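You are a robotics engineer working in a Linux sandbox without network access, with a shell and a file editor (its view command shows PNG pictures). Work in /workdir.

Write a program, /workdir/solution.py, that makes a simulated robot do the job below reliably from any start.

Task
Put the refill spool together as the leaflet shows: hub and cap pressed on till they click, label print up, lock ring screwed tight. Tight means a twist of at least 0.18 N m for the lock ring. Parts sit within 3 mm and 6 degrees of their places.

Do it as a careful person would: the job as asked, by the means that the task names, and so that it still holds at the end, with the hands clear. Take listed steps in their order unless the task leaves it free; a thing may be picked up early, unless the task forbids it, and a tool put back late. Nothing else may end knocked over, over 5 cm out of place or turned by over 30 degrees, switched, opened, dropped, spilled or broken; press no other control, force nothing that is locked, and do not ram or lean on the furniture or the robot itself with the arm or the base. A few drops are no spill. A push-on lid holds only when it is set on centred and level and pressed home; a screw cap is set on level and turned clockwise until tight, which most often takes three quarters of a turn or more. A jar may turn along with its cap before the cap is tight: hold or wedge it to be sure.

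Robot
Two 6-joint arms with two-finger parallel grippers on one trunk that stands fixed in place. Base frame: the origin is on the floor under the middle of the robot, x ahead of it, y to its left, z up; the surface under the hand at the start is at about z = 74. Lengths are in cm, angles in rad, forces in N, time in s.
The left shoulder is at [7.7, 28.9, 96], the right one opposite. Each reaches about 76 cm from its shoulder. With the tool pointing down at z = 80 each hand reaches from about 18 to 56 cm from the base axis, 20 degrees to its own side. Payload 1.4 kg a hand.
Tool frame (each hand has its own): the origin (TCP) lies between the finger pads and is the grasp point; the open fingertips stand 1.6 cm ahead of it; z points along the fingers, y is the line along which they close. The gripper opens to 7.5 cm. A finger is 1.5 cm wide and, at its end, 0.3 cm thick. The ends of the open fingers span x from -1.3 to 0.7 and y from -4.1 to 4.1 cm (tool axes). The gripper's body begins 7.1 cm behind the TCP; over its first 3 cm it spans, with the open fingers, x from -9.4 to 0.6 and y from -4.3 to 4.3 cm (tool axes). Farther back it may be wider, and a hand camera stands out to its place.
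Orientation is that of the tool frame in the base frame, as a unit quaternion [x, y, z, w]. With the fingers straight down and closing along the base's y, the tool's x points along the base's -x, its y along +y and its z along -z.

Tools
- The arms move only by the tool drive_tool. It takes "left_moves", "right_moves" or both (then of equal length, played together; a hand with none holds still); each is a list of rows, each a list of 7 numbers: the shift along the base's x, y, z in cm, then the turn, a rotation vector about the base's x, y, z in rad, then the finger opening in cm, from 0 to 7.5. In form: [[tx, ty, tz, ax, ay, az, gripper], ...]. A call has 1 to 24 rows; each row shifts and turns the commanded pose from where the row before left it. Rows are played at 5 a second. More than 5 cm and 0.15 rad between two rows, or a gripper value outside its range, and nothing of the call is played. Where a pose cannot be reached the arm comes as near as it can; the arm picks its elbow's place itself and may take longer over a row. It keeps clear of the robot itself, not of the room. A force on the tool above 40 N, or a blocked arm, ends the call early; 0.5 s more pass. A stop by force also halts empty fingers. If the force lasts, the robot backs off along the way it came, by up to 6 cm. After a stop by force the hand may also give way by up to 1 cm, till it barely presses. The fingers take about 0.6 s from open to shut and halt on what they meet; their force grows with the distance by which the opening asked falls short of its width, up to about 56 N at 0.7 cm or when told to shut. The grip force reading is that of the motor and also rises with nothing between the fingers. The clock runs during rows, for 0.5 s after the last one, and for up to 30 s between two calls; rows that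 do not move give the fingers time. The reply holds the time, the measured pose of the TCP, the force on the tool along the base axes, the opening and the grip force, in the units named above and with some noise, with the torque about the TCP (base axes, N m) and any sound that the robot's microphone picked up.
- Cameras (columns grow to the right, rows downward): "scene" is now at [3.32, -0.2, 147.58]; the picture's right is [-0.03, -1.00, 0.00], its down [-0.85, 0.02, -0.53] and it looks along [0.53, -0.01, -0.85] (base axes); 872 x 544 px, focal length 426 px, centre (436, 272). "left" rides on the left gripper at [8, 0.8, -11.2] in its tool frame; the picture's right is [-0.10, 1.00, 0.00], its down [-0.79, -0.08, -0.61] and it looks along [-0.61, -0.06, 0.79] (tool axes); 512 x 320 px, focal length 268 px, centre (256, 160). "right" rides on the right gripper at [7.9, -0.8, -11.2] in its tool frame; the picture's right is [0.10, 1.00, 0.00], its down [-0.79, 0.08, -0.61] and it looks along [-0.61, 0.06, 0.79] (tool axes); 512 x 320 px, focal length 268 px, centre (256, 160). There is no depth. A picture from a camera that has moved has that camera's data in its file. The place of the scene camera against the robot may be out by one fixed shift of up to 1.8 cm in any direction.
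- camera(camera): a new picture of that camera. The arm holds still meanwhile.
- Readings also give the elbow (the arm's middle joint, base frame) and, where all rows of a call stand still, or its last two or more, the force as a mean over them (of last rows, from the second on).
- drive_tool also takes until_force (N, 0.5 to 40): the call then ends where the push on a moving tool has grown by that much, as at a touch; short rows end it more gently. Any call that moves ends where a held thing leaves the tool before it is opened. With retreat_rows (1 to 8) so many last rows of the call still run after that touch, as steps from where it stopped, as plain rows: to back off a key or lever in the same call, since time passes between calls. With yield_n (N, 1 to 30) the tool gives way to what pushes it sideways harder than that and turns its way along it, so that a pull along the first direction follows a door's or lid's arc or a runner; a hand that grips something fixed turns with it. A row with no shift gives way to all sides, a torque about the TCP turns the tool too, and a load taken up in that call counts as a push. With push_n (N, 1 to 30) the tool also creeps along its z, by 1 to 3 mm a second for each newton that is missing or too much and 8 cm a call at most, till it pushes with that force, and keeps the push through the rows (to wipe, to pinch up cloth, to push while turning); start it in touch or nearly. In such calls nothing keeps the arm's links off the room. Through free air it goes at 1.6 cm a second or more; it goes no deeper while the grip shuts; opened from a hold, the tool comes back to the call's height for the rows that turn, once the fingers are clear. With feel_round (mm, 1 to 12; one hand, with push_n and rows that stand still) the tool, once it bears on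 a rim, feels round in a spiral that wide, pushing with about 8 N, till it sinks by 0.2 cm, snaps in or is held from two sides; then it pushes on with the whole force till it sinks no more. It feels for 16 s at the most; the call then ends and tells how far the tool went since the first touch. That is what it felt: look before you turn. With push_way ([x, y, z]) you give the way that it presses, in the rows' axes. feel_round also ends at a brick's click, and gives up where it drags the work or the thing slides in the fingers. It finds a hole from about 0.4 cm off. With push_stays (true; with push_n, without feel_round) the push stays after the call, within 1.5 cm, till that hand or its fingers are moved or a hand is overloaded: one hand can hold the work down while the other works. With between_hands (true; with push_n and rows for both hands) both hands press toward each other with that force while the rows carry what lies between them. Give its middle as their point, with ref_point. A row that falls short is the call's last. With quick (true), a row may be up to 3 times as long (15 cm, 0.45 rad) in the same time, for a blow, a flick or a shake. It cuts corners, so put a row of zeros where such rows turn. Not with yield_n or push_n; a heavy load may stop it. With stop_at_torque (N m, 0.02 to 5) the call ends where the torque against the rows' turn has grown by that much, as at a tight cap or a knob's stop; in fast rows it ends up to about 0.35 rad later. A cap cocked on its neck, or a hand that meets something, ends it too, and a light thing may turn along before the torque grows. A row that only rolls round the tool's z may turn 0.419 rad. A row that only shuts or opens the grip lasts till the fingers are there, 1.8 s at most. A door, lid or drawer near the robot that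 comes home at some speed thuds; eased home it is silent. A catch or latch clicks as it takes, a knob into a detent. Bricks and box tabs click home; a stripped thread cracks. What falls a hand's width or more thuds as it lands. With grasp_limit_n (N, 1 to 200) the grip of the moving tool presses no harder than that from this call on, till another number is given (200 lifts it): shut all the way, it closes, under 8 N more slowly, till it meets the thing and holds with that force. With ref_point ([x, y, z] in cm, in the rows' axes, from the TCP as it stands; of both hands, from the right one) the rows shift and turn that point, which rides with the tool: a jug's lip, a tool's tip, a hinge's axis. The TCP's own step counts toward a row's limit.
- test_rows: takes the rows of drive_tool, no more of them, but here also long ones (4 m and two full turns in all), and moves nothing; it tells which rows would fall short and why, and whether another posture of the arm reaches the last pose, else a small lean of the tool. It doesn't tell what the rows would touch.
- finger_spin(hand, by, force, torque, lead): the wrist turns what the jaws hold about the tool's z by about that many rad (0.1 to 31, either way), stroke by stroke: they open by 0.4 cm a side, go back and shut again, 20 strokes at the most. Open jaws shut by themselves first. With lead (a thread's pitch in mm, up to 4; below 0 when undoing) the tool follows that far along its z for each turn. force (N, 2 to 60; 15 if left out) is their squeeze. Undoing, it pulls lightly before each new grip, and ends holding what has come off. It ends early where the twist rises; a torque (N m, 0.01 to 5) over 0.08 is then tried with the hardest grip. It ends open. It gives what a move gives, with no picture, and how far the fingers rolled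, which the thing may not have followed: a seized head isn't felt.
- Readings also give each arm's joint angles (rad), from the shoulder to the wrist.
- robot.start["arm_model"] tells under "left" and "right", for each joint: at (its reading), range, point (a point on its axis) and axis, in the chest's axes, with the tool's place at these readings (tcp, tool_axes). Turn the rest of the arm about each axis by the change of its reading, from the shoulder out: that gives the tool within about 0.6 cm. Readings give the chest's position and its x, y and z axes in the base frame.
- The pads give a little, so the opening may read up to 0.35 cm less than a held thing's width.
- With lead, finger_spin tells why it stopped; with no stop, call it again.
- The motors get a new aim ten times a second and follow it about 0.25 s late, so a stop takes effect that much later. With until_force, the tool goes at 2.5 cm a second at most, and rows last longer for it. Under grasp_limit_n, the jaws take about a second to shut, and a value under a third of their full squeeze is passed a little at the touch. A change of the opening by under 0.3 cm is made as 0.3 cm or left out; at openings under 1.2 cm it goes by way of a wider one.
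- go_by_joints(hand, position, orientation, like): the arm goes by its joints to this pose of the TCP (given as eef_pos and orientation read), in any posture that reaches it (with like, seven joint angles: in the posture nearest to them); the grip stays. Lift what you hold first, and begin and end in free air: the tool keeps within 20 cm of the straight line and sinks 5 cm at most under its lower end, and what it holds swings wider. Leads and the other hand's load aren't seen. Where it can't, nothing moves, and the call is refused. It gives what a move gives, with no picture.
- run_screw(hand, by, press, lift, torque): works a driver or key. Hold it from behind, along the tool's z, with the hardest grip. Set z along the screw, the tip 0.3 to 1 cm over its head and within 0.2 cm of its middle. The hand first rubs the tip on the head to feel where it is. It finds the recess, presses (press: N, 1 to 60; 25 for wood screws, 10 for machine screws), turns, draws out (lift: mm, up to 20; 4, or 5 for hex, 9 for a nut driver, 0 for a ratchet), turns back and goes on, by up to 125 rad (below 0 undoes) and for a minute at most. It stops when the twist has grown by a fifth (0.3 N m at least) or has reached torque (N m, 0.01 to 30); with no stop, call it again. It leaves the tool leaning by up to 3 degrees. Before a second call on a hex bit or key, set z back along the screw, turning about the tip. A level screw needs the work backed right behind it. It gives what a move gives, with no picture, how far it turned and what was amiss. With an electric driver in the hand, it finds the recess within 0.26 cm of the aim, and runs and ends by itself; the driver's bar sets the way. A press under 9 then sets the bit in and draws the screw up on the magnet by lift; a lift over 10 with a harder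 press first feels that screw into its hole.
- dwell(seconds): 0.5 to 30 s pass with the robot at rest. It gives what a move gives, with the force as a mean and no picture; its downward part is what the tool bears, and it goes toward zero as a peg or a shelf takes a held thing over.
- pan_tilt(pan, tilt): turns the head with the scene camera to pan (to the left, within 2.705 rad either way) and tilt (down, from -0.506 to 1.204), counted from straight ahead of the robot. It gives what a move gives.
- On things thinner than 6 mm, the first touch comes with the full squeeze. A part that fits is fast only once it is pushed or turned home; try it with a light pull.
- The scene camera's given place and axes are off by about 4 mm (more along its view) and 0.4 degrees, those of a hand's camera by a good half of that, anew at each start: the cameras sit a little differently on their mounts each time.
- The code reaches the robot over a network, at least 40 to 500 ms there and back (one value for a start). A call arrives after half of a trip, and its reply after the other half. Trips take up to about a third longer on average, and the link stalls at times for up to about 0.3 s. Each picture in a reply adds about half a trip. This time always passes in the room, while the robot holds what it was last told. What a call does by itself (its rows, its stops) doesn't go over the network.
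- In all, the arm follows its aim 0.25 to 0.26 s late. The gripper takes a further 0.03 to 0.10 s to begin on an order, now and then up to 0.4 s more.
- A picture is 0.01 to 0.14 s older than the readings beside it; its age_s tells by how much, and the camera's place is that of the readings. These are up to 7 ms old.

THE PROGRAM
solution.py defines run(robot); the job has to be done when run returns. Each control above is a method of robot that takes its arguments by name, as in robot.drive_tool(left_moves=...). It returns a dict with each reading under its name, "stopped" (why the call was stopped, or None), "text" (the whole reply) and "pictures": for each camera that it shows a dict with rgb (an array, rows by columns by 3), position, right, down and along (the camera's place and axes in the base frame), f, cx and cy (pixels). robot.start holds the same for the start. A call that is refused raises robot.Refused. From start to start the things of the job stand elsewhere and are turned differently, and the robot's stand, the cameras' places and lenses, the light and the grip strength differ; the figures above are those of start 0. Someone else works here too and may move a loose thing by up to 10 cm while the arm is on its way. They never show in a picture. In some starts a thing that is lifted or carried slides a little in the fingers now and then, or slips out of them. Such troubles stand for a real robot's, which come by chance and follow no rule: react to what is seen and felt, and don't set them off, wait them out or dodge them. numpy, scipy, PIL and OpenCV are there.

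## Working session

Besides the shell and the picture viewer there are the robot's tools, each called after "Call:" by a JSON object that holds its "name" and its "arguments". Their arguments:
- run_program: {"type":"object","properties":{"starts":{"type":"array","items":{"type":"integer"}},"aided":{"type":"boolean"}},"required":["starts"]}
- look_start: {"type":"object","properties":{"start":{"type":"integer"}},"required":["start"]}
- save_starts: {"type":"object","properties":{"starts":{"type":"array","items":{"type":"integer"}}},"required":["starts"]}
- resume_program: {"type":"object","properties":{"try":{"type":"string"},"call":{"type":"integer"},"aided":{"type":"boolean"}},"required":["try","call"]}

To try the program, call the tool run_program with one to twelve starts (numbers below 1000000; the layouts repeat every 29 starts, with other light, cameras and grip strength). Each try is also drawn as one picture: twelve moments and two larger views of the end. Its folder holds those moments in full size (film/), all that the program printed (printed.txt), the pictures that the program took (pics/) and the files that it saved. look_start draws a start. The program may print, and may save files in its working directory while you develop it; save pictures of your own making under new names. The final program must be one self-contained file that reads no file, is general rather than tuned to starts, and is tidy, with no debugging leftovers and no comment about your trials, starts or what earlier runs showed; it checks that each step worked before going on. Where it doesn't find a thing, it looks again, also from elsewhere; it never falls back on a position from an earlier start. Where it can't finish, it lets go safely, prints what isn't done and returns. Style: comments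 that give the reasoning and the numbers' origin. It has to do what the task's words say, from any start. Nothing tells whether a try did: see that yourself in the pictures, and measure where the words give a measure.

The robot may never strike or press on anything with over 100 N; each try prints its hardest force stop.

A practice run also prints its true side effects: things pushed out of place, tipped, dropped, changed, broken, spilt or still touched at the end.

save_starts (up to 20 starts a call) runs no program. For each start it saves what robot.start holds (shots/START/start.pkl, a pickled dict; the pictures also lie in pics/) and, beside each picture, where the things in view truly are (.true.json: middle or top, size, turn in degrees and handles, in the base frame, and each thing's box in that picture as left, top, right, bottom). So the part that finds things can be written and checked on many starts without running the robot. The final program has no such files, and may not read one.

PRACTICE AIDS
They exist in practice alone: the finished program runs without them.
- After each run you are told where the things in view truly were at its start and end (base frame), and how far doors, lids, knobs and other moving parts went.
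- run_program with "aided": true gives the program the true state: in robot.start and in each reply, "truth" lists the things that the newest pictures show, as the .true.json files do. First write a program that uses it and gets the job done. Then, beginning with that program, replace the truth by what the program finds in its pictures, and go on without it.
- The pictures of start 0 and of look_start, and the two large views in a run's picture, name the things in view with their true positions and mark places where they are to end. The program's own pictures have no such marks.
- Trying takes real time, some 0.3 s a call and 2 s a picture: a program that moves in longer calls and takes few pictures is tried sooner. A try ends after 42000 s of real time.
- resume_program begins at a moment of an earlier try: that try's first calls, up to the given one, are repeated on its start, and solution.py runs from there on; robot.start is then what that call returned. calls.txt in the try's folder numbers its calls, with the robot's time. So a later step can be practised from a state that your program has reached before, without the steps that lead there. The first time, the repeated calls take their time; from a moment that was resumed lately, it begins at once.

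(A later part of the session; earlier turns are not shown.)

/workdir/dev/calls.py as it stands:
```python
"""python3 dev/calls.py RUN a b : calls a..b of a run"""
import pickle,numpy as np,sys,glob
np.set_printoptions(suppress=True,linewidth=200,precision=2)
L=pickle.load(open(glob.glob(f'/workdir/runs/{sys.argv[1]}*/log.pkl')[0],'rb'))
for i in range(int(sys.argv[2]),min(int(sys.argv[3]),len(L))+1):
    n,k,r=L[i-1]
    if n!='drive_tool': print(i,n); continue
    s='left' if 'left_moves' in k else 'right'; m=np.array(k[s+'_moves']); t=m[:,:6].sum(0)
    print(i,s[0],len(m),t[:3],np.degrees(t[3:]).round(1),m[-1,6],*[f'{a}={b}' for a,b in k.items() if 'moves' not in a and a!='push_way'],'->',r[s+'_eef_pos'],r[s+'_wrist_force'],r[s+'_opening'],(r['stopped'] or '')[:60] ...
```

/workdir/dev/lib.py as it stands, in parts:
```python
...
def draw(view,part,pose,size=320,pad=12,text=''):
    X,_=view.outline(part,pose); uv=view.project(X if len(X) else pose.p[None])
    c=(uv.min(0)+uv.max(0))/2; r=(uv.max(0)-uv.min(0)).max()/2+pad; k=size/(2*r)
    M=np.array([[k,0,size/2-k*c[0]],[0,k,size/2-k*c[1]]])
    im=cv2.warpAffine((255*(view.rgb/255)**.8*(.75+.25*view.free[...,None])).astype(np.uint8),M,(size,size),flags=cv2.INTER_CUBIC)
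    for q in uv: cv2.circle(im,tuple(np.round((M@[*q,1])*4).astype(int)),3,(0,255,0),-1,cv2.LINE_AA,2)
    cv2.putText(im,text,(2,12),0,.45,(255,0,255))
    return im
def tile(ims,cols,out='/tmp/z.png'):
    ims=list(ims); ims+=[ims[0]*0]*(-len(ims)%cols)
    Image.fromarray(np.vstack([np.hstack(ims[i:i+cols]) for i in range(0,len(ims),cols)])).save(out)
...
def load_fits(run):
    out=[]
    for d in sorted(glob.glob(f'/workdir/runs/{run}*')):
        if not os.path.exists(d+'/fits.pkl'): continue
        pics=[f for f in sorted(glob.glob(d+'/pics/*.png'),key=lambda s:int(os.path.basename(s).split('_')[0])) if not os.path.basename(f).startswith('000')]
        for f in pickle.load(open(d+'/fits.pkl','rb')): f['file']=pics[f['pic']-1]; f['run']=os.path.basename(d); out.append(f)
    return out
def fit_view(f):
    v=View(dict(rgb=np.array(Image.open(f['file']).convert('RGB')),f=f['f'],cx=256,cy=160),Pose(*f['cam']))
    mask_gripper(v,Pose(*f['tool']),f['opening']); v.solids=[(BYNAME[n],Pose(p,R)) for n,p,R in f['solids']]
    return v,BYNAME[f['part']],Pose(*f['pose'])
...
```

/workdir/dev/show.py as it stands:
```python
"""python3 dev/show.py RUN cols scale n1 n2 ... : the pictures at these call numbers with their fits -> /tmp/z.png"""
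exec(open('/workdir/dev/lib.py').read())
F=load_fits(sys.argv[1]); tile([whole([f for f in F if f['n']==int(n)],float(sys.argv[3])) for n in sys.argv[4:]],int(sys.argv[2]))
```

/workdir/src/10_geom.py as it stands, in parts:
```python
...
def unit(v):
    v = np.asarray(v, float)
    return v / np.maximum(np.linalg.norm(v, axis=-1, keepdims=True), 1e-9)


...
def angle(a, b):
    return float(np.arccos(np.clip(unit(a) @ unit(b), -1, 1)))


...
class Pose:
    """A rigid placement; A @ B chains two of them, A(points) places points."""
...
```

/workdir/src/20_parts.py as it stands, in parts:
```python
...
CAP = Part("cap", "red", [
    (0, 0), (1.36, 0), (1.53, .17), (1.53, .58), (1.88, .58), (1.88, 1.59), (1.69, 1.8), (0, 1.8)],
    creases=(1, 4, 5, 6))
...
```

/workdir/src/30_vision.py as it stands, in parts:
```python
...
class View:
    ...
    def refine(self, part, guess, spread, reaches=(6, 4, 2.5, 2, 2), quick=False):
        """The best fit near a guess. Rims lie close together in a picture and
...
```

```bash
cd /workdir && python3 dev/show.py 034_start26 3 1.0 361 367 371 387 409 436; sed -n '/^436/,/STEP desicc/p' runs/034_start26/debug.txt | grep -v neck | cut -c1-150 | tail -42
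```

```text
616 l spot upper  true [32.8  5.2 78.2] t0 s0.90 [32.23  5.98 78.59] lean[ 0.04 -0.03]
616 l ring lock r true [32.7  5.2 78.9] t0 s0.94 [32.15  5.98 79.22] lean[0.87 1.07] [0.01 0.03 0.03]
622 r spot upper  true [32.8  5.2 78.2] t0 s0.89 [32.37  5.02 77.23] lean[-0.14  0.04]
626 r spot upper  true [32.8  5.2 78.2] t0 s0.90 [32.19  5.23 77.27] lean[-0.2  -0.01]
634 r state [ 0.07  0.15 -0.12] p[32.26 -2.05 74.69] F[-0.7 -1.1  4.2] Tz 0.0 op 0.0 gf 0.1 
635 r state [ 0.22  0.65 -0.52] p[32.41 -1.55 74.29] F[-2.6 -4.  12.8] Tz 0.01 op 0.0 gf 0.1 
643 l spot upper  true [32.8  6.2 78.2] t0 s0.39 [32.46  7.56 77.3 ] lean[0.31 0.09]
651 l SETBACK the upper flange is not in sight
660 l spot upper  true [32.8  6.2 78.2] t0 s0.84 [32.41  6.51 78.02] lean[-0.09 -0.23]
664 l spot upper  true [32.8  6.2 78.2] t0 s0.90 [32.24  6.95 78.57] lean[-0.03 -0.04]
664 l ring lock r true [32.7  6.1 78.9] t0 s0.94 [32.16  6.94 79.21] lean[0.47 1.12] [-0.    0.03  0.04]
670 r spot upper  true [32.8  6.2 78.2] t0 s0.87 [32.37  6.02 77.26] lean[-0.16  0.03]
674 r spot upper  true [32.8  6.2 78.2] t0 s0.89 [32.22  6.26 77.27] lean[-0.23 -0.02]
681 r state [0.03 0.   0.02] p[32.25 -1.17 74.84] F[-1.8 -2.1  3.9] Tz -0.02 op 0.08 gf 0.2 
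682 r state [ 0.18  0.54 -0.4 ] p[32.4  -0.63 74.42] F[-2.3 -4.2 11.5] Tz -0.01 op 0.04 gf 0.0 
690 l spot upper  true [32.8  7.2 78.2] t0 s0.42 [32.53  8.95 77.08] lean[-0.15 -0.06]
698 l SETBACK the upper flange is not in sight
706 l spot upper  true [32.8  7.2 78.2] t0 s0.84 [32.35  7.56 78.02] lean[-0.11 -0.21]
710 l spot upper  true [32.8  7.2 78.2] t0 s0.89 [32.14  8.01 78.52] lean[ 0.01 -0.1 ]
710 l ring lock r true [32.7  7.2 78.9] t0 s0.95 [32.06  8.   79.16] lean[0.46 0.95] [-0.01  0.04  0.03]
716 r spot upper  true [32.8  7.2 78.2] t0 s0.85 [32.18  6.87 77.53] lean[0.41 0.27]
720 r spot upper  true [32.8  7.2 78.2] t0 s0.90 [32.16  7.3  77.31] lean[-0.26 -0.02]
729 r state [ 0.08  0.33 -0.09] p[32.24  0.2  74.77] F[ 0.2 -0.8  4.1] Tz -0.01 op 0.0 gf 0.0 
730 r state [ 0.18  0.59 -0.42] p[32.34  0.46 74.44] F[-3.  -4.1 13.5] Tz -0.02 op 0.0 gf 0.1 
738 l spot upper  true [32.8  8.2 78.2] t0 s0.84 [32.21  8.92 78.74] lean[ 0.03 -0.13]
745 l spot upper  true [32.8  8.2 78.2] t0 s0.85 [32.32  8.95 78.79] lean[ 0.13 -0.1 ]
745 l ring lock r true [32.7  8.2 78.9] t0 s0.93 [32.28  8.92 79.41] lean[1.48 0.12] [ 0.04 -0.    0.02]
754 l state 0.64 p[32.21  8.87 81.51] F[-0.5 -1.1  9.3] Tz 0.04 op 5.34 gf 59.0 
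762 l spot upper  true [32.8  8.3 78.2] t0 s0.86 [32.34  9.05 78.75] lean[ 0.19 -0.03]
762 l ring lock r true [32.7  8.3 78.9] t0 s0.95 [32.29  9.01 79.34] lean[1.   0.08] [ 0.02 -0.01 -0.01]
771 l state 0.64 p[32.31  9.08 81.45] F[-3.   0.   7.4] Tz 0.06 op 5.34 gf 57.8 
780 l spot upper  true [32.8  8.4 78.2] t0 s0.85 [32.4   9.16 78.76] lean[0.07 0.02]
780 l ring lock r true [32.8  8.4 78.9] t0 s0.94 [32.36  9.12 79.32] lean[1.35 0.02] [ 0.02 -0.   -0.04]
789 l state 0.64 p[32.27  9.08 81.49] F[-2.8  1.   8.1] Tz 0.03 op 5.34 gf 56.9 
797 l spot upper  true [32.9  8.5 78.2] t0 s0.84 [32.43  9.22 78.76] lean[0.03 0.04]
797 l ring lock r true [32.8  8.4 78.8] t0 s0.95 [32.36  9.17 79.32] lean[ 0.71 -0.09] [-0.01 -0.01 -0.04]
806 l state 0.64 p[32.27  9.12 81.38] F[-1.1 -0.5  9.2] Tz 0.12 op 5.34 gf 57.1 
815 l spot upper  true [32.9  8.6 78.2] t0 s0.85 [32.44  9.28 78.77] lean[ 0.05 -0.03]
815 l ring lock r true [32.8  8.5 78.8] t0 s0.94 [32.39  9.25 79.27] lean[ 0.58 -0.29] [ 0.03 -0.   -0.1 ]
823 l state 0.64 p[32.35  9.15 81.52] F[ 1.4  0.8 -0.7] Tz -0.08 op 5.34 gf 56.8 stopped in row 3 (left hand): the torque grew by the amount asked; th
SNAP 834
834 l STEP desicc true [52.1 27.9 74.4] t0
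```

View /tmp/z.png

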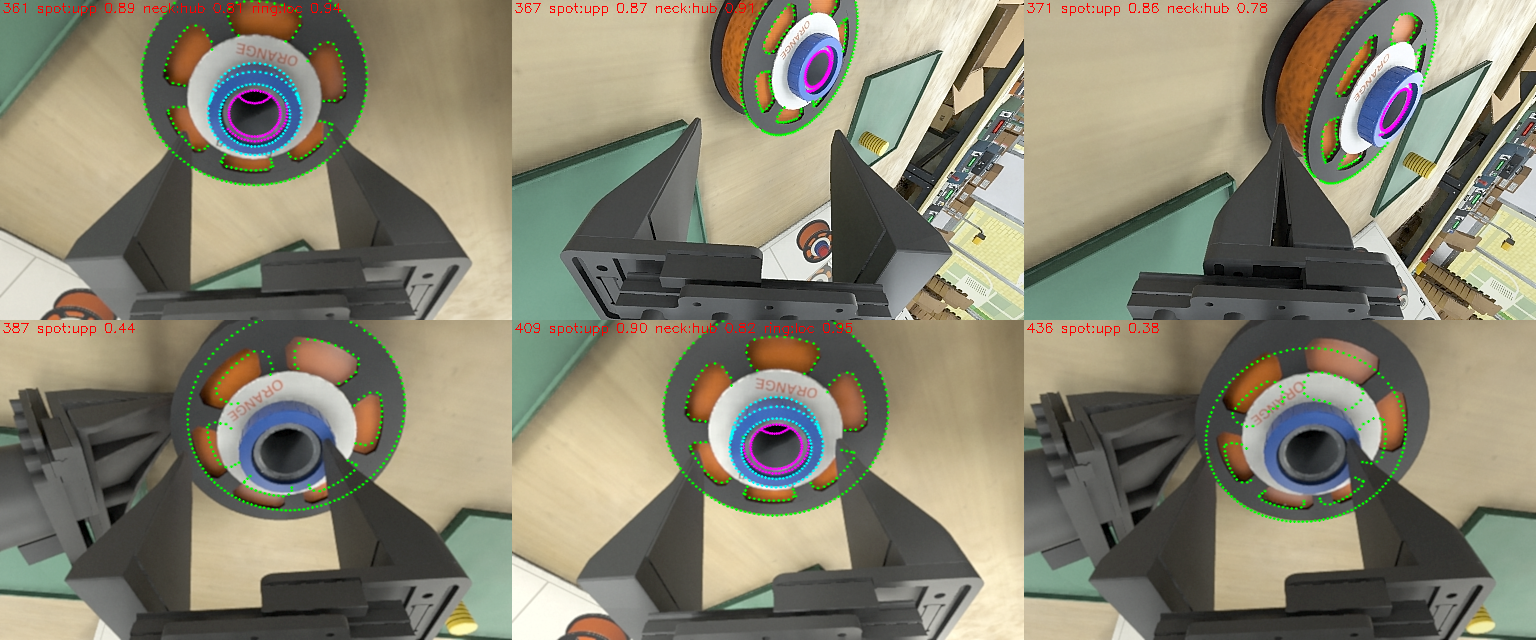

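```bash
cd /workdir && sed -n '/STEP desicc/,/^650/p' runs/034_start27/debug.txt | grep -v neck | cut -c1-150; echo; sed -n '/STEP desicc/,/STEP cap/p' runs/034_start20/debug.txt | grep -v neck | cut -c1-150 | tail -16; python3 dev/calls.py 034_start27 604 616 | cut -c1-200; python3 dev/show.py 034_start27 3 1.0 603 616 626; cp /tmp/z.png /tmp/z1.png
```

```text
571 l STEP desicc true [61.2 37.5 74.4] t0
575 l spot desicc true [61.2 37.5 74.4] t0 s0.90 [59.65 38.44 74.61] lean[ 0.   -0.57]
578 l spot desicc true [61.2 37.5 74.4] t0 s0.90 [59.71 38.38 74.59] lean[-0.25 -0.8 ]
583 l grasp [ 0.13  0.35 -1.  ]
586 l state [0.12 0.06 0.01] p[59.29 38.37 79.49] F[-2.7  0.1  1.2] Tz 0.01 op 5.0 gf 0.0 
588 l shut p[59.26 38.3  79.38] F[-2.5 -1.5  1. ] Tz 0.02 op 2.8 gf 20.9 
591 l load desicc true [61.1 37.6 76.7] t2 s0.90 [59.74 38.34 77.08] lean[-0.87  0.91] [-0.   -0.05  0.01]
596 l load desicc true [34.6 12.4 82.7] t1 s0.75 [33.08 12.6  83.01] lean[0.13 0.14] [ 0.04 -0.02 -0.04]
596 l spot upper  true [34.7 12.1 78.2] t0 s0.87 [33.33 12.23 78.26] lean[-0.01  0.05]
598 l load desicc true [34.8 12.2 81.3] t2 s0.81 [33.2  12.41 81.56] lean[ 0.73 -0.11] [ 0.03 -0.01 -0.03]
598 l spot upper  true [34.7 12.1 78.2] t0 s0.88 [33.3  12.16 78.24] lean[ 0.18 -0.02]
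601 l load desicc true [34.9 11.9 80.7] t2 s0.81 [33.35 12.15 81.02] lean[ 0.75 -0.21] [ 0.01 -0.   -0.01]
601 l spot upper  true [34.7 12.1 78.2] t0 s0.87 [33.29 12.17 78.25] lean[ 0.15 -0.07]
604 l aim desicc believed [ 0.05 -0.06  6.23] true [ 0.2 -0.2  6. ] err 0.20 lean [ 0.74 -0.55] t2
611 l state 0.1 p[33.17 12.29 82.33] F[-2.   1.   2.1] Tz 0.04 op 2.8 gf 20.4 
616 l spot upper  true [34.7 12.  78.2] t0 s0.87 [33.27 12.46 78.08] lean[ 0.2  -0.05]
616 l inspect desicc true [34.9 12.  76.5] t3 s0.00 [33.27 12.46 74.28] lean[0. 0.] [0. 0. 0.]
616 l SETBACK the desiccant cartridge has not come to sit on its place
623 l spot upper  true [34.7 12.  78.2] t0 s0.85 [33.63 12.48 78.15] lean[0.22 0.05]
623 l survey desicc true [34.9 12.  76.5] t3 s0.81 [32.93 12.07 78.55] lean[ 0.02 -0.08]
626 l spot upper  true [34.7 12.  78.2] t0 s0.87 [33.25 12.21 78.09] lean[ 0.02 -0.05]
626 l inspect desicc true [34.9 12.  76.5] t3 s0.02 [33.25 12.21 74.5 ] lean[0. 0.] [0.   0.   0.21]
630 l spot desicc true [34.9 12.  76.5] t3 s0.96 [33.25 12.17 79.26] lean[-13.22  12.24]
633 l spot desicc true [34.9 12.  76.5] t3 s0.86 [33.58 12.75 80.24] lean[-23.41  22.5 ]
636 l spot desicc true [34.9 12.  76.5] t3 s0.91 [34.21 12.25 79.7 ] lean[-27.08  23.55]
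639 l spot desicc true [34.9 12.  76.5] t3 s0.84 [35.56 11.05 79.16] lean[-39.01  26.54]
644 l spot desicc true [34.9 12.  76.5] t3 s0.91 [34.61 11.44 79.59] lean[-32.33  24.33]
647 l spot desicc true [34.9 12.  76.5] t3 s0.89 [34.43 11.75 79.73] lean[-30.51  24.19]
650 l spot desicc true [34.9 12.  76.5] t3 s0.55 [33.88 11.98 76.67] lean[0.11 0.01]

561 l spot upper  true [33.5 -0.9 78.2] t0 s0.90 [33.44 -3.3  78.48] lean[0.15 0.16]
564 l load desicc true [33.5 -1.3 81.8] t0 s0.91 [33.42 -3.48 82.09] lean[-0.59  0.33] [ 0.02  0.   -0.01]
564 l spot upper  true [33.5 -0.9 78.2] t0 s0.88 [33.42 -3.3  78.39] lean[0.13 0.14]
568 l load desicc true [33.4 -1.2 80.6] t1 s0.90 [33.25 -3.34 81.02] lean[ 0.24 -0.14] [ 0.01  0.   -0.02]
568 l spot upper  true [33.5 -0.9 78.2] t0 s0.88 [33.44 -3.25 78.41] lean[0.28 0.19]
569 l aim desicc believed [-0.03  0.03  6.29] true [ 0.  -0.2  6.1] err 0.23 lean [ 0.4  -0.29] t1
576 l state -0.03 p[33.09 -2.78 82.4 ] F[-1.   1.5  1.6] Tz 0.04 op 2.83 gf 15.7 
581 l spot upper  true [33.5 -0.9 78.2] t0 s0.92 [33.52 -3.09 78.18] lean[-0.1   0.05]
581 l inspect desicc true [33.3 -1.  74.4] t0 s0.90 [33.43 -3.15 75.45] lean[0.02 0.01] [0.   0.   1.07]
581 l SETBACK the desiccant cartridge has not come to sit on its place
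588 l spot upper  true [33.5 -0.9 78.2] t0 s0.83 [33.72 -2.65 78.37] lean[-0.2   0.15]
588 l survey desicc true [33.3 -1.  74.4] t0 s0.93 [33.81 -3.38 79.15] lean[-21.29  11.46]
591 l spot upper  true [33.5 -0.9 78.2] t0 s0.90 [33.55 -3.   78.17] lean[-0.    0.01]
591 l inspect desicc true [33.3 -1.  74.4] t0 s0.85 [33.46 -3.04 74.27] lean[-0.01 -0.01] [-0.  -0.  -0.1]
SNAP 591
591 l STEP cap true [ 54.1 -43.3  74.4] t0
604 l 1 [-0.02  0.05  0.  ] [ 0.   0.1 -0.1] 0.0 -> [34.73, 11.74, 85.55] [0.9, -0.3, -0.4] 2.8  
605 l 1 [ 0.01  0.02 -0.45] [ 0.3  0.4 -0. ] 0.0 -> [34.71, 11.77, 85.18] [0.7, -0.2, 1.5] 2.8  
606 l 2 [ 0.08 -0.04 -0.46] [ 0.2  0.2 -0. ] 0.0 -> [34.57, 11.83, 84.51] [-0.8, -0.2, 0.9] 2.8  
607 l 2 [ 0.21 -0.1  -0.42] [-0.1 -0.  -0. ] 0.0 -> [34.66, 11.8, 84.06] [-0.9, 0.9, 0.3] 2.8  
608 l 1 [ 0.11 -0.06 -0.43] [0.  0.2 0. ] 0.0 -> [34.7, 11.78, 83.65] [-0.8, -0.2, -0.2] 2.8  
609 l 1 [ 0.09 -0.05 -0.43] [0.  0.2 0. ] 0.0 -> [34.78, 11.87, 83.23] [0.2, -0.3, -0.2] 2.8  
610 l 1 [ 0.05 -0.13 -0.44] [0.  0.1 0. ] 0.0 -> [34.75, 11.87, 82.81] [-1.3, -0.2, -0.2] 2.8  
611 l 1 [ 0.09 -0.14 -0.47] [-0.   0.1 -0.1] 0.0 -> [34.7, 11.75, 82.43] [-2.0, 1.0, 2.1] 2.8  
612 l 2 [0. 0. 0.] [0. 0. 0.] 4.4 -> [35.02, 11.55, 82.28] [-1.5, 0.2, 0.8] 4.4  
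613 l 5 [ 0.26 -0.18  4.42] [-0.7 -1.  -0. ] 4.4 -> [35.21, 11.45, 85.85] [0.5, -0.2, -0.8] 4.4  
614 l 5 [-2.17  1.51  0.47] [ 9.6 14.3  3.5] 7.5 -> [33.16, 12.61, 87.04] [0.2, -0.8, 0.0] 7.5  
615 l 2 [0.05 0.14 0.11] [-0.4  0.3  0.1] 7.5 -> [33.19, 12.78, 87.09] [-1.9, -0.2, -1.0] 7.5  
616 cameraTraceback (most recent call last):
  File "/workdir/dev/show.py", line 3, in <module>
    F=load_fits(sys.argv[1]); tile([whole([f for f in F if f['n']==int(n)],float(sys.argv[3])) for n in sys.argv[4:]],int(sys.argv[2]))
                                    ~~~~~^^^^^^^^^^^^^^^^^^^^^^^^^^^^^^^^^^^^^^^^^^^^^^^^^^^^^
  File "<string>", line 43, in whole
IndexError: list index out of range
```

```bash
cd /workdir && python3 dev/show.py 034_start27 3 1.0 601 616 630 644 650 699; cp /tmp/z.png /tmp/z1.png; python3 dev/show.py 034_start20 2 1.5 581 591; python3 -c "
from PIL import Image
a,b=Image.open('/tmp/z1.png'),Image.open('/tmp/z.png'); c=Image.new('RGB',(1536,a.height+b.height)); c.paste(a,(0,0)); c.paste(b,(0,a.height)); c.save('/tmp/z.png')"
```

```text
(no output)
```

View /tmp/z.png

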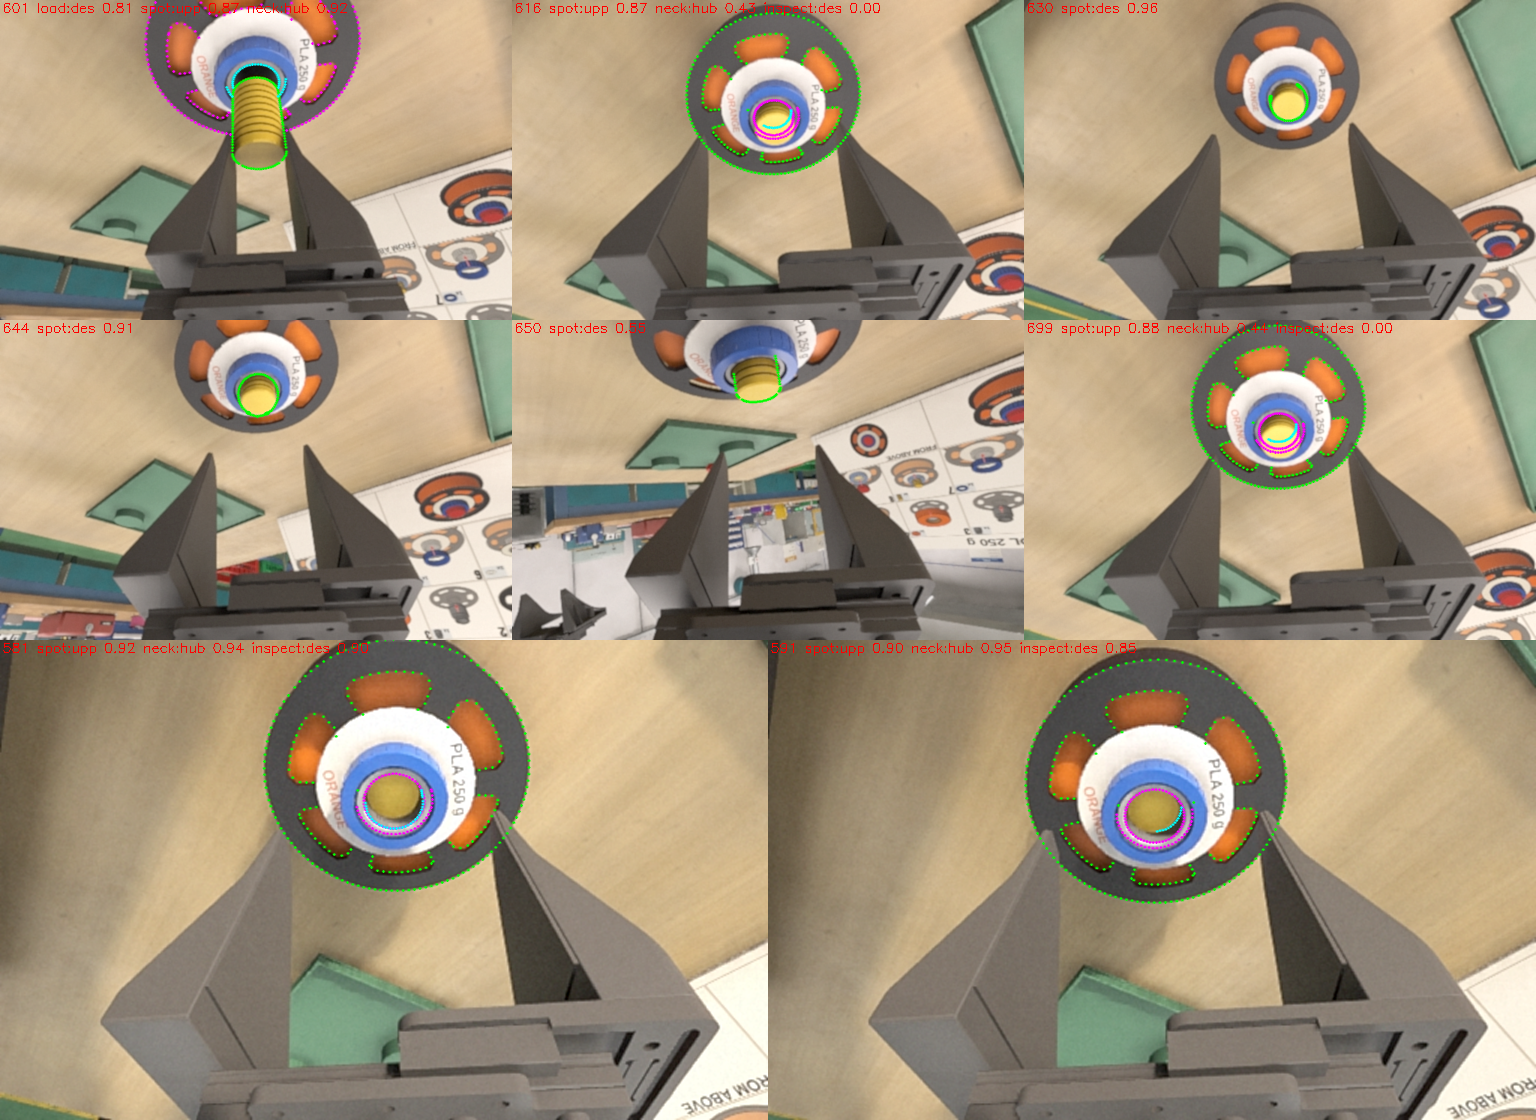

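```bash
cd /workdir && sed -n '/^682/,/^699/p;/^793/,$p' runs/034_start27/debug.txt | grep -v neck | cut -c1-190; python3 dev/calls.py 034_start27 814 832 | cut -c1-160; sed -n '/STEP cap/,/^1008/p' runs/034_start26/debug.txt | cut -c1-160 | grep -v "spot upper"
```

```text
682 l grasp [-0.55  0.49 -1.  ]
687 l state [ 0.13 -0.12 -0.02] p[32.36 13.   82.75] F[-0.8  1.   0.7] Tz 0.0 op 5.0 gf 0.0 
689 l shut p[32.4  12.98 82.97] F[-1.4 -0.1  2. ] Tz 0.01 op 1.48 gf 1.2 stopped in row 2 (left hand): the held thing left the tool; the commanded pose is now the measured one
689 l SETBACK the fingers missed the desiccant cartridge
696 l spot upper  true [35.4 12.  78.2] t0 s0.85 [34.32 12.48 78.16] lean[0.21 0.01]
696 l survey desicc true [35.6 12.1 76.5] t3 s0.85 [33.89 13.31 79.04] lean[ -6.49 -16.18]
699 l spot upper  true [35.4 12.  78.2] t0 s0.88 [33.97 12.27 78.06] lean[ 0.06 -0.14]
793 l spot upper  true [35.4 12.  78.2] t0 s0.87 [33.94 12.2  78.11] lean[-0.01  0.07]
793 l inspect desicc true [35.6 12.1 76.5] t3 s0.03 [33.94 12.2  74.33] lean[0. 0.] [0.   0.   0.02]
797 l spot desicc true [35.6 12.1 76.5] t3 s0.93 [33.99 11.72 78.96] lean[12.34 17.88]
801 l spot desicc true [35.6 12.1 76.5] t3 s0.76 [32.96 11.35 78.25] lean[18.92 18.41]
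804 l spot desicc true [35.6 12.1 76.5] t3 s0.96 [33.73 12.69 76.66] lean[ 0.39 -1.32]
808 l spot desicc true [35.6 12.1 76.5] t3 s0.78 [34.22 12.18 76.69] lean[ 0.11 -0.02]
812 l spot desicc true [35.6 12.1 76.5] t3 s0.84 [34.11 12.09 76.71] lean[0.05 0.  ]
815 l grasp [-1.3  0.  -1. ]
821 l state [ 0.09 -0.05  0.21] p[34.2  12.04 81.72] F[-2.1  1.7  5.4] Tz 0.03 op 5.1 gf 0.1 
823 l shut p[34.22 12.   81.75] F[-0.4  0.8  6.9] Tz 0.01 op 2.85 gf 17.0 
826 l load desicc true [35.6 11.6 78.8] t3 s0.95 [34.48 10.91 80.64] lean[-6.51 24.42] [-0.94  0.11 -1.39]
830 l load desicc true [35.7 12.7 81.3] t26 s0.93 [34.29 12.45 83.24] lean[-0.76 -0.03] [ 0.11  0.01 -0.09]
830 l spot upper  true [35.5 12.9 79.3] t24 s0.34 [35.25 13.37 78.59] lean[ 0.   -0.12]
830 l SETBACK the upper flange is not in sight
834 l load desicc true [47.9 21.9 77. ] t7 s0.98 [46.57 22.5  79.49] lean[-0.74 -1.3 ] [ 0.46  0.07 -0.57]
843 l spot desicc true [48.2 21.5 77. ] t7 s0.93 [46.85 21.84 79.92] lean[-1.11 -0.1 ]
849 l spot upper  true [48.1 21.5 77.9] t5 s0.38 [45.76 21.65 77.98] lean[-0.03  0.07]
849 l SETBACK the upper flange is not in sight
814 l 1 [-0.04 -0.09 -0.25] [0.  0.2 0.1] 5.0 -> [35.6, 11.69, 83.68] [-0.5, 0.9, 1.2] 5.1  
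815 l 1 [ 0.04 -0.11  0.  ] [-0.2 -0.1 -0.1] 5.0 -> [35.66, 11.62, 83.66] [-0.4, 0.9, 0.7] 5.1  
816 l 2 [-0.01 -0.05 -0.87] [ 0.3  0.6 -0.1] 5.0 -> [35.68, 11.51, 82.94] [0.5, -0.4, 0.8] 5.1  
817 l 2 [ 0.05 -0.03 -0.67] [0.2 0.3 0. ] 5.0 -> [35.59, 11.57, 82.11] [0.4, -0.4, -0.5] 5.1  
818 l 1 [ 0.08 -0.05 -0.5 ] [ 0.   0.1 -0. ] 5.0 -> [35.73, 11.56, 81.87] [-3.0, 2.3, 1.7] 5.1  
819 l 1 [-0.02 -0.04 -0.26] [ 0.1  0.2 -0. ] 5.0 -> [35.72, 11.48, 81.86] [-0.7, 1.2, 2.4] 5.1  
820 l 1 [-0.01  0.02 -0.24] [ 0.1  0.2 -0. ] 5.0 -> [35.71, 11.48, 81.85] [-1.0, 0.6, 4.6] 5.1  
821 l 1 [-0.01  0.02 -0.24] [ 0.   0.2 -0. ] 5.0 -> [35.73, 11.5, 81.82] [-2.1, 1.7, 5.4] 5.1  
822 l 2 [0. 0. 0.] [0. 0. 0.] 0.0 grasp_limit_n=7 -> [35.77, 11.5, 81.85] [-0.7, -0.6, 6.2] 2.85  
823 l 2 [0. 0. 0.] [0. 0. 0.] 0.0 grasp_limit_n=20 -> [35.75, 11.46, 81.85] [-0.4, 0.8, 6.9] 2.85  
824 l 4 [ 0.39 -0.3   3.56] [-0.9 -1.2  0. ] 0.0 -> [35.52, 11.41, 82.39] [0.3, -0.9, -5.7] 2.85  
825 l 2 [0.23 0.05 1.96] [ 0.1 -1.   0.1] 0.0 -> [35.78, 11.23, 84.39] [-1.3, 0.6, -4.9] 2.85  
826 camera
827 l 2 [0.   0.   2.17] [0. 0. 0.] 0.0 -> [35.87, 11.2, 86.6] [0.9, 0.0, -4.6] 2.85  
828 l 5 [-0.13  0.09 -0.48] [27.1  4.8 -7.5] 0.0 -> [36.31, 10.46, 86.47] [-2.5, 3.0, -5.0] 2.85  
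829 l 1 [-0.34  0.73  0.5 ] [ 2.5  1.5 -0.5] 0.0 -> [35.94, 11.01, 86.92] [-0.6, 1.5, -4.2] 2.85  
830 camera
831 l 3 [0. 0. 0.] [0. 0. 0.] 0.0 -> [35.94, 11.0, 86.91] [-0.1, 0.5, -4.2] 2.85  
832 l 9 [12.41  9.63 -1.11] [-1.4 -3.6 -1.5] 0.0 -> [47.8, 20.71, 85.73] [-4.4, 1.9, -5.0] 2.85  
882 l STEP cap true [ 57.1 -39.6  74. ] t0
888 r spot cap true [ 57.1 -39.6  74. ] t0 s0.94 [ 56.69 -40.24  73.77] lean[ -7.78 -10.03]
891 r spot cap true [ 57.1 -39.6  74. ] t0 s0.89 [ 57.16 -40.05  73.92] lean[-11.94 -16.2 ]
893 r grasp [ 1.09  0.   -1.  ]
896 r state [-0.07  0.07  0.06] p[ 56.75 -40.31  76.79] F[-3.4 -0.3  0.1] Tz 0.01 op 6.01 gf 0.1 
898 r shut p[ 56.88 -40.44  76.66] F[-2.9  0.6  0.6] Tz -0.02 op 3.63 gf 55.4 
901 r load cap true [ 57.1 -39.6  76.4] t0 s0.75 [ 57.28 -40.04  76.41] lean[-13.56 -18.62] [-0.07  0.03  0.05]
906 r load cap true [33.6  8.1 82.4] t25 s0.90 [32.4   8.99 85.  ] lean[ 2.08 -1.04] [ 0.62  0.04 -1.15]
906 r neck hub true [32.8  8.3 74.4] t0 s0.00 [31.59  9.26 74.63] lean[0. 0.]
912 r load cap true [32.8  8.1 79. ] t26 s0.85 [31.64  9.08 81.5 ] lean[-1.18  0.94] [ 0.   -0.1   0.22]
912 r neck hub true [32.8  8.3 74.4] t0 s0.00 [31.54  9.35 74.64] lean[0. 0.]
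923 r load cap true [32.9  8.2 79. ] t23 s0.85 [31.54  9.31 81.05] lean[0.21 0.45] [-0.1   0.05  0.15]
923 r neck hub true [32.8  8.3 74.4] t0 s0.00 [31.39  9.51 74.4 ] lean[0. 0.]
925 r aim cap believed [ 0.36 -0.21  1.62] true [ 0.1 -0.2 -0.4] err 0.26 lean [-0.55  0.9 ] t18
925 r state 1.42 p[31.13  9.86 82.68] F[2.5 0.4 7. ] Tz -0.02 op 3.63 gf 54.3 
937 r load cap true [32.3  8.6 79.3] t11 s0.94 [31.18  9.59 80.5 ] lean[-0.91  2.53] [-0.33  0.03  0.45]
937 r neck hub true [32.3  8.6 74.4] t0 s0.00 [31.06  9.69 74.47] lean[0. 0.]
945 r aim cap believed [ 0.06 -0.    0.87] true [0.  0.  0.1] err 0.06 lean [0.84 1.77] t5
948 r state 0.54 p[30.67 10.21 82.45] F[ 0.2 -2.8  5.7] Tz 0.01 op 3.63 gf 54.1 
959 r load cap true [32.1  8.9 79.9] t5 s0.93 [30.82  9.75 80.88] lean[1.01 1.03] [-0.1   0.06 -0.02]
959 r neck hub true [31.9  8.8 74.4] t0 s0.00 [30.67  9.8  74.55] lean[0. 0.]
959 r aim cap believed [ 0.2  -0.06  1.34] true [0.2 0.1 0.5] err 0.16 lean [0.91 1.47] t5
965 r state 0.55 p[30.52 10.42 82.53] F[-0.5  4.5  7.1] Tz -0.01 op 3.63 gf 54.6 
973 r load cap true [31.7  8.9 80.1] t3 s0.94 [30.62  9.88 81.77] lean[ 1.07 -0.55] [ 0.36 -0.18 -0.63]
973 r neck hub true [32.   8.8 74.4] t0 s0.00 [30.69  9.85 74.57] lean[0. 0.]
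983 r aim cap believed [0.08 0.14 1.43] true [-0.1  0.1  0. ] err 0.18 lean [-0.88  0.77] t4
984 r state 1.18 p[30.15 10.44 82.45] F[ 0.8 -2.4  5.7] Tz -0.04 op 3.63 gf 54.3 
1004 r load cap true [31.5  8.9 79.7] t4 s0.90 [30.62  9.77 80.89] lean[-1.03  1.31] [-0.13  0.09  0.33]
1004 r neck hub true [31.4  8.9 74.4] t0 s0.00 [30.34  9.93 74.46] lean[0. 0.]
1004 r aim cap believed [ 0.28 -0.13  1.57] true [0.1 0.  0.3] err 0.23 lean [-0.94  0.95] t4
1004 r state 1.37 p[30.03 10.21 82.75] F[-3.7 -2.4  7.2] Tz 0.03 op 3.63 gf 54.5 
1008 r SETBACK the cap does not slide on
```

```bash
cd /workdir && cat > /tmp/c3.py <<'E'
exec(open('/workdir/dev/lib.py').read())
F=[f for f in load_fits('034_start26') if f['n'] in (888,891,901,906,912) and f['part']=='cap']
ims=[];ims2=[]
for f in F:
    v,part,pose=fit_view(f); ims.append(draw(v,part,pose,300,10,f"{f['n']} {f['score']:.2f}"))
    t=f['truth']['hub cap']
    R=np.eye(3) if f['n']<905 else Pose(*f['tool']).R@R0
    if f['n']==901: R0=Pose(*f['tool']).R.T
    ray=unit(pose.p-v.pose.p)
    s=max((v.refine(CAP,Pose(pose.p+ray*d,R),[1,1,1,.005,.005,.3]) for d in (-1,0,1,2)),key=lambda s:s.score)
    s2=v.refine(CAP,s.pose,[1,1,1,.15,.15,.3],quick=True)
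    print(f['n'],f['score'],pose.p,'| upright',s.score,s.pose.p,'| freed',s2.score,s2.pose.p,np.degrees(angle(s2.pose.axis,R[:,2])))
    ims2.append(draw(v,part,s.pose,300,10,f"{s.score:.2f}"))
tile(ims+ims2,5)
E
python3 /tmp/c3.py
```

```text
Traceback (most recent call last):
  File "/tmp/c3.py", line 6, in <module>
    t=f['truth']['hub cap']
      ~~~~~~~~~~^^^^^^^^^^^
KeyError: 'hub cap'
```

View /tmp/z.png

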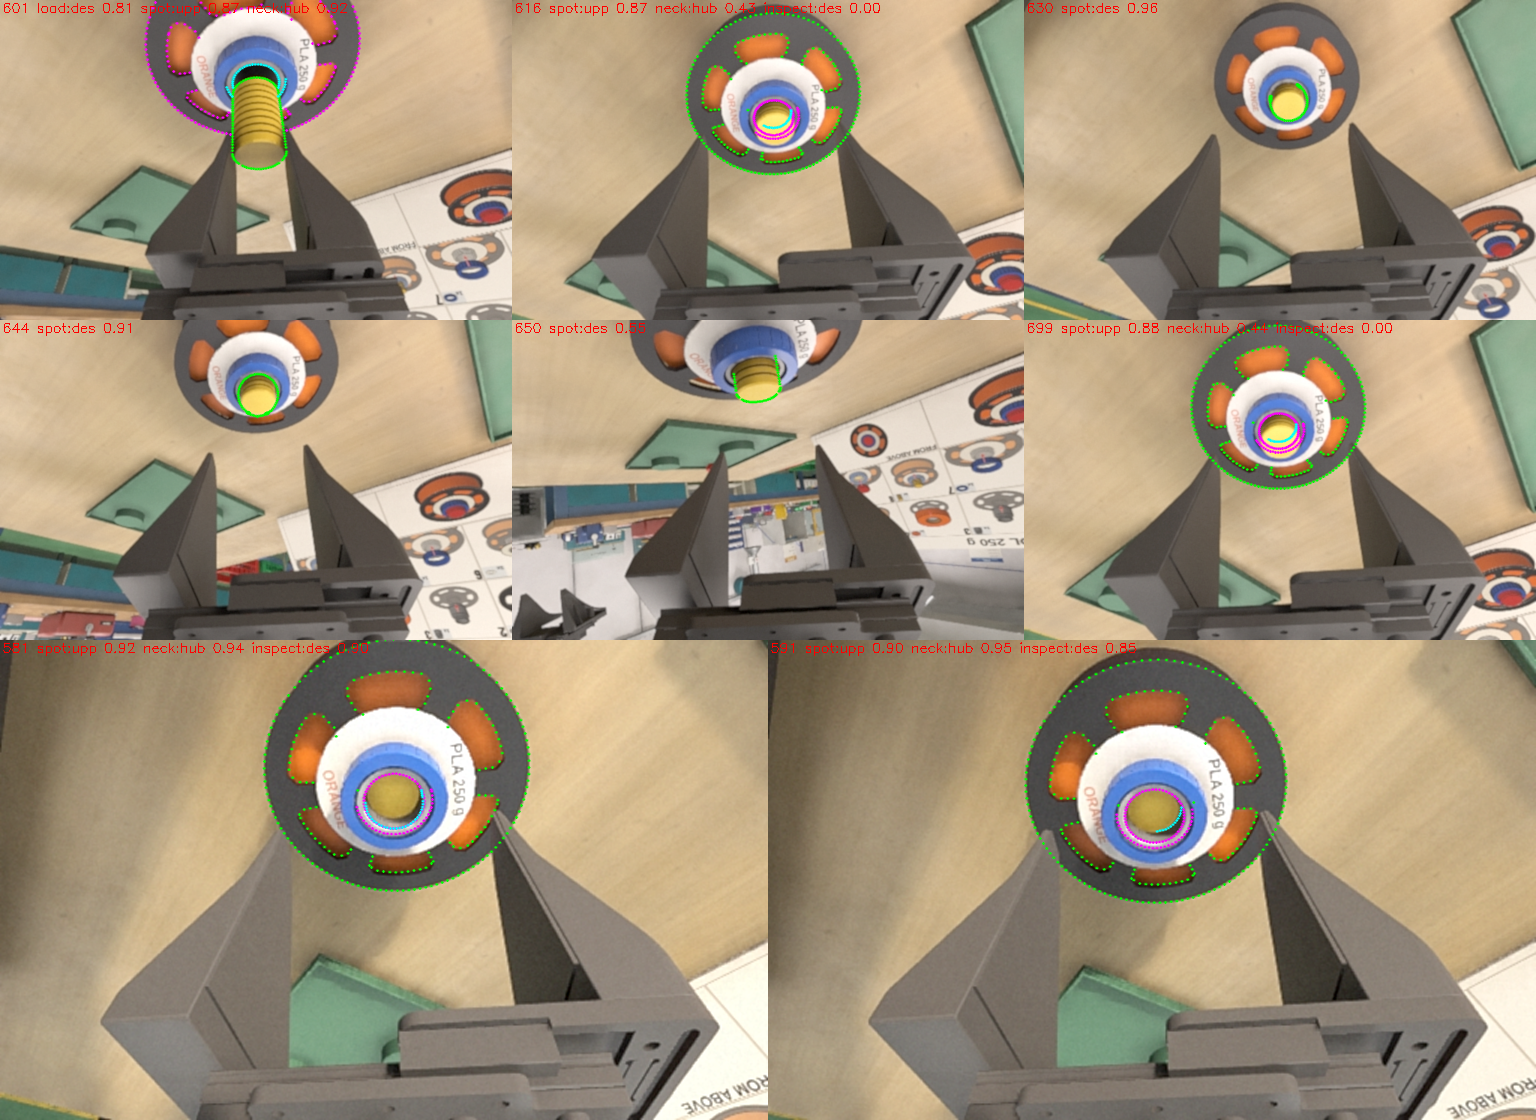

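```bash
cd /workdir && sed -i "/t=f\['truth'\]/d" /tmp/c3.py && python3 /tmp/c3.py
```

```text
888 0.9370980016341405 [ 56.6867797  -40.2386702   73.77172127] | upright 0.9109805253030662 [ 56.62856632 -40.32859495  73.46444997] | freed 0.9128176430085888 [ 56.61427094 -40.31021066  73.43364099] 0.8321383881768452
891 0.8872124952095882 [ 57.16248055 -40.0524317   73.92291805] | upright 0.9040750950112205 [ 56.99117507 -40.25682437  73.71723701] | freed 0.9047286309299503 [ 56.98164107 -40.26342467  73.72666981] 0.3474274576032827
901 0.7546130773621111 [ 57.28014408 -40.04485819  76.40860621] | upright 0.8718466696932666 [ 57.02934328 -40.32755547  76.29495137] | freed 0.8728065300973337 [ 57.00396583 -40.34148305  76.31714221] 0.8909528706406996
906 0.9010822786765664 [32.40121406  8.98595502 84.9955659 ] | upright 0.7748709172487187 [32.84637915  8.85429925 87.62371715] | freed 0.7848366225686019 [32.85778446  8.83982069 87.67972317] 0.4422391085074732
912 0.8540840616320086 [31.63784061  9.07862686 81.4987331 ] | upright 0.7390785275121878 [31.88649315  9.06746441 83.04975911] | freed 0.8882358389118478 [31.86720615  9.13525415 82.84976422] 5.250746880605583
```

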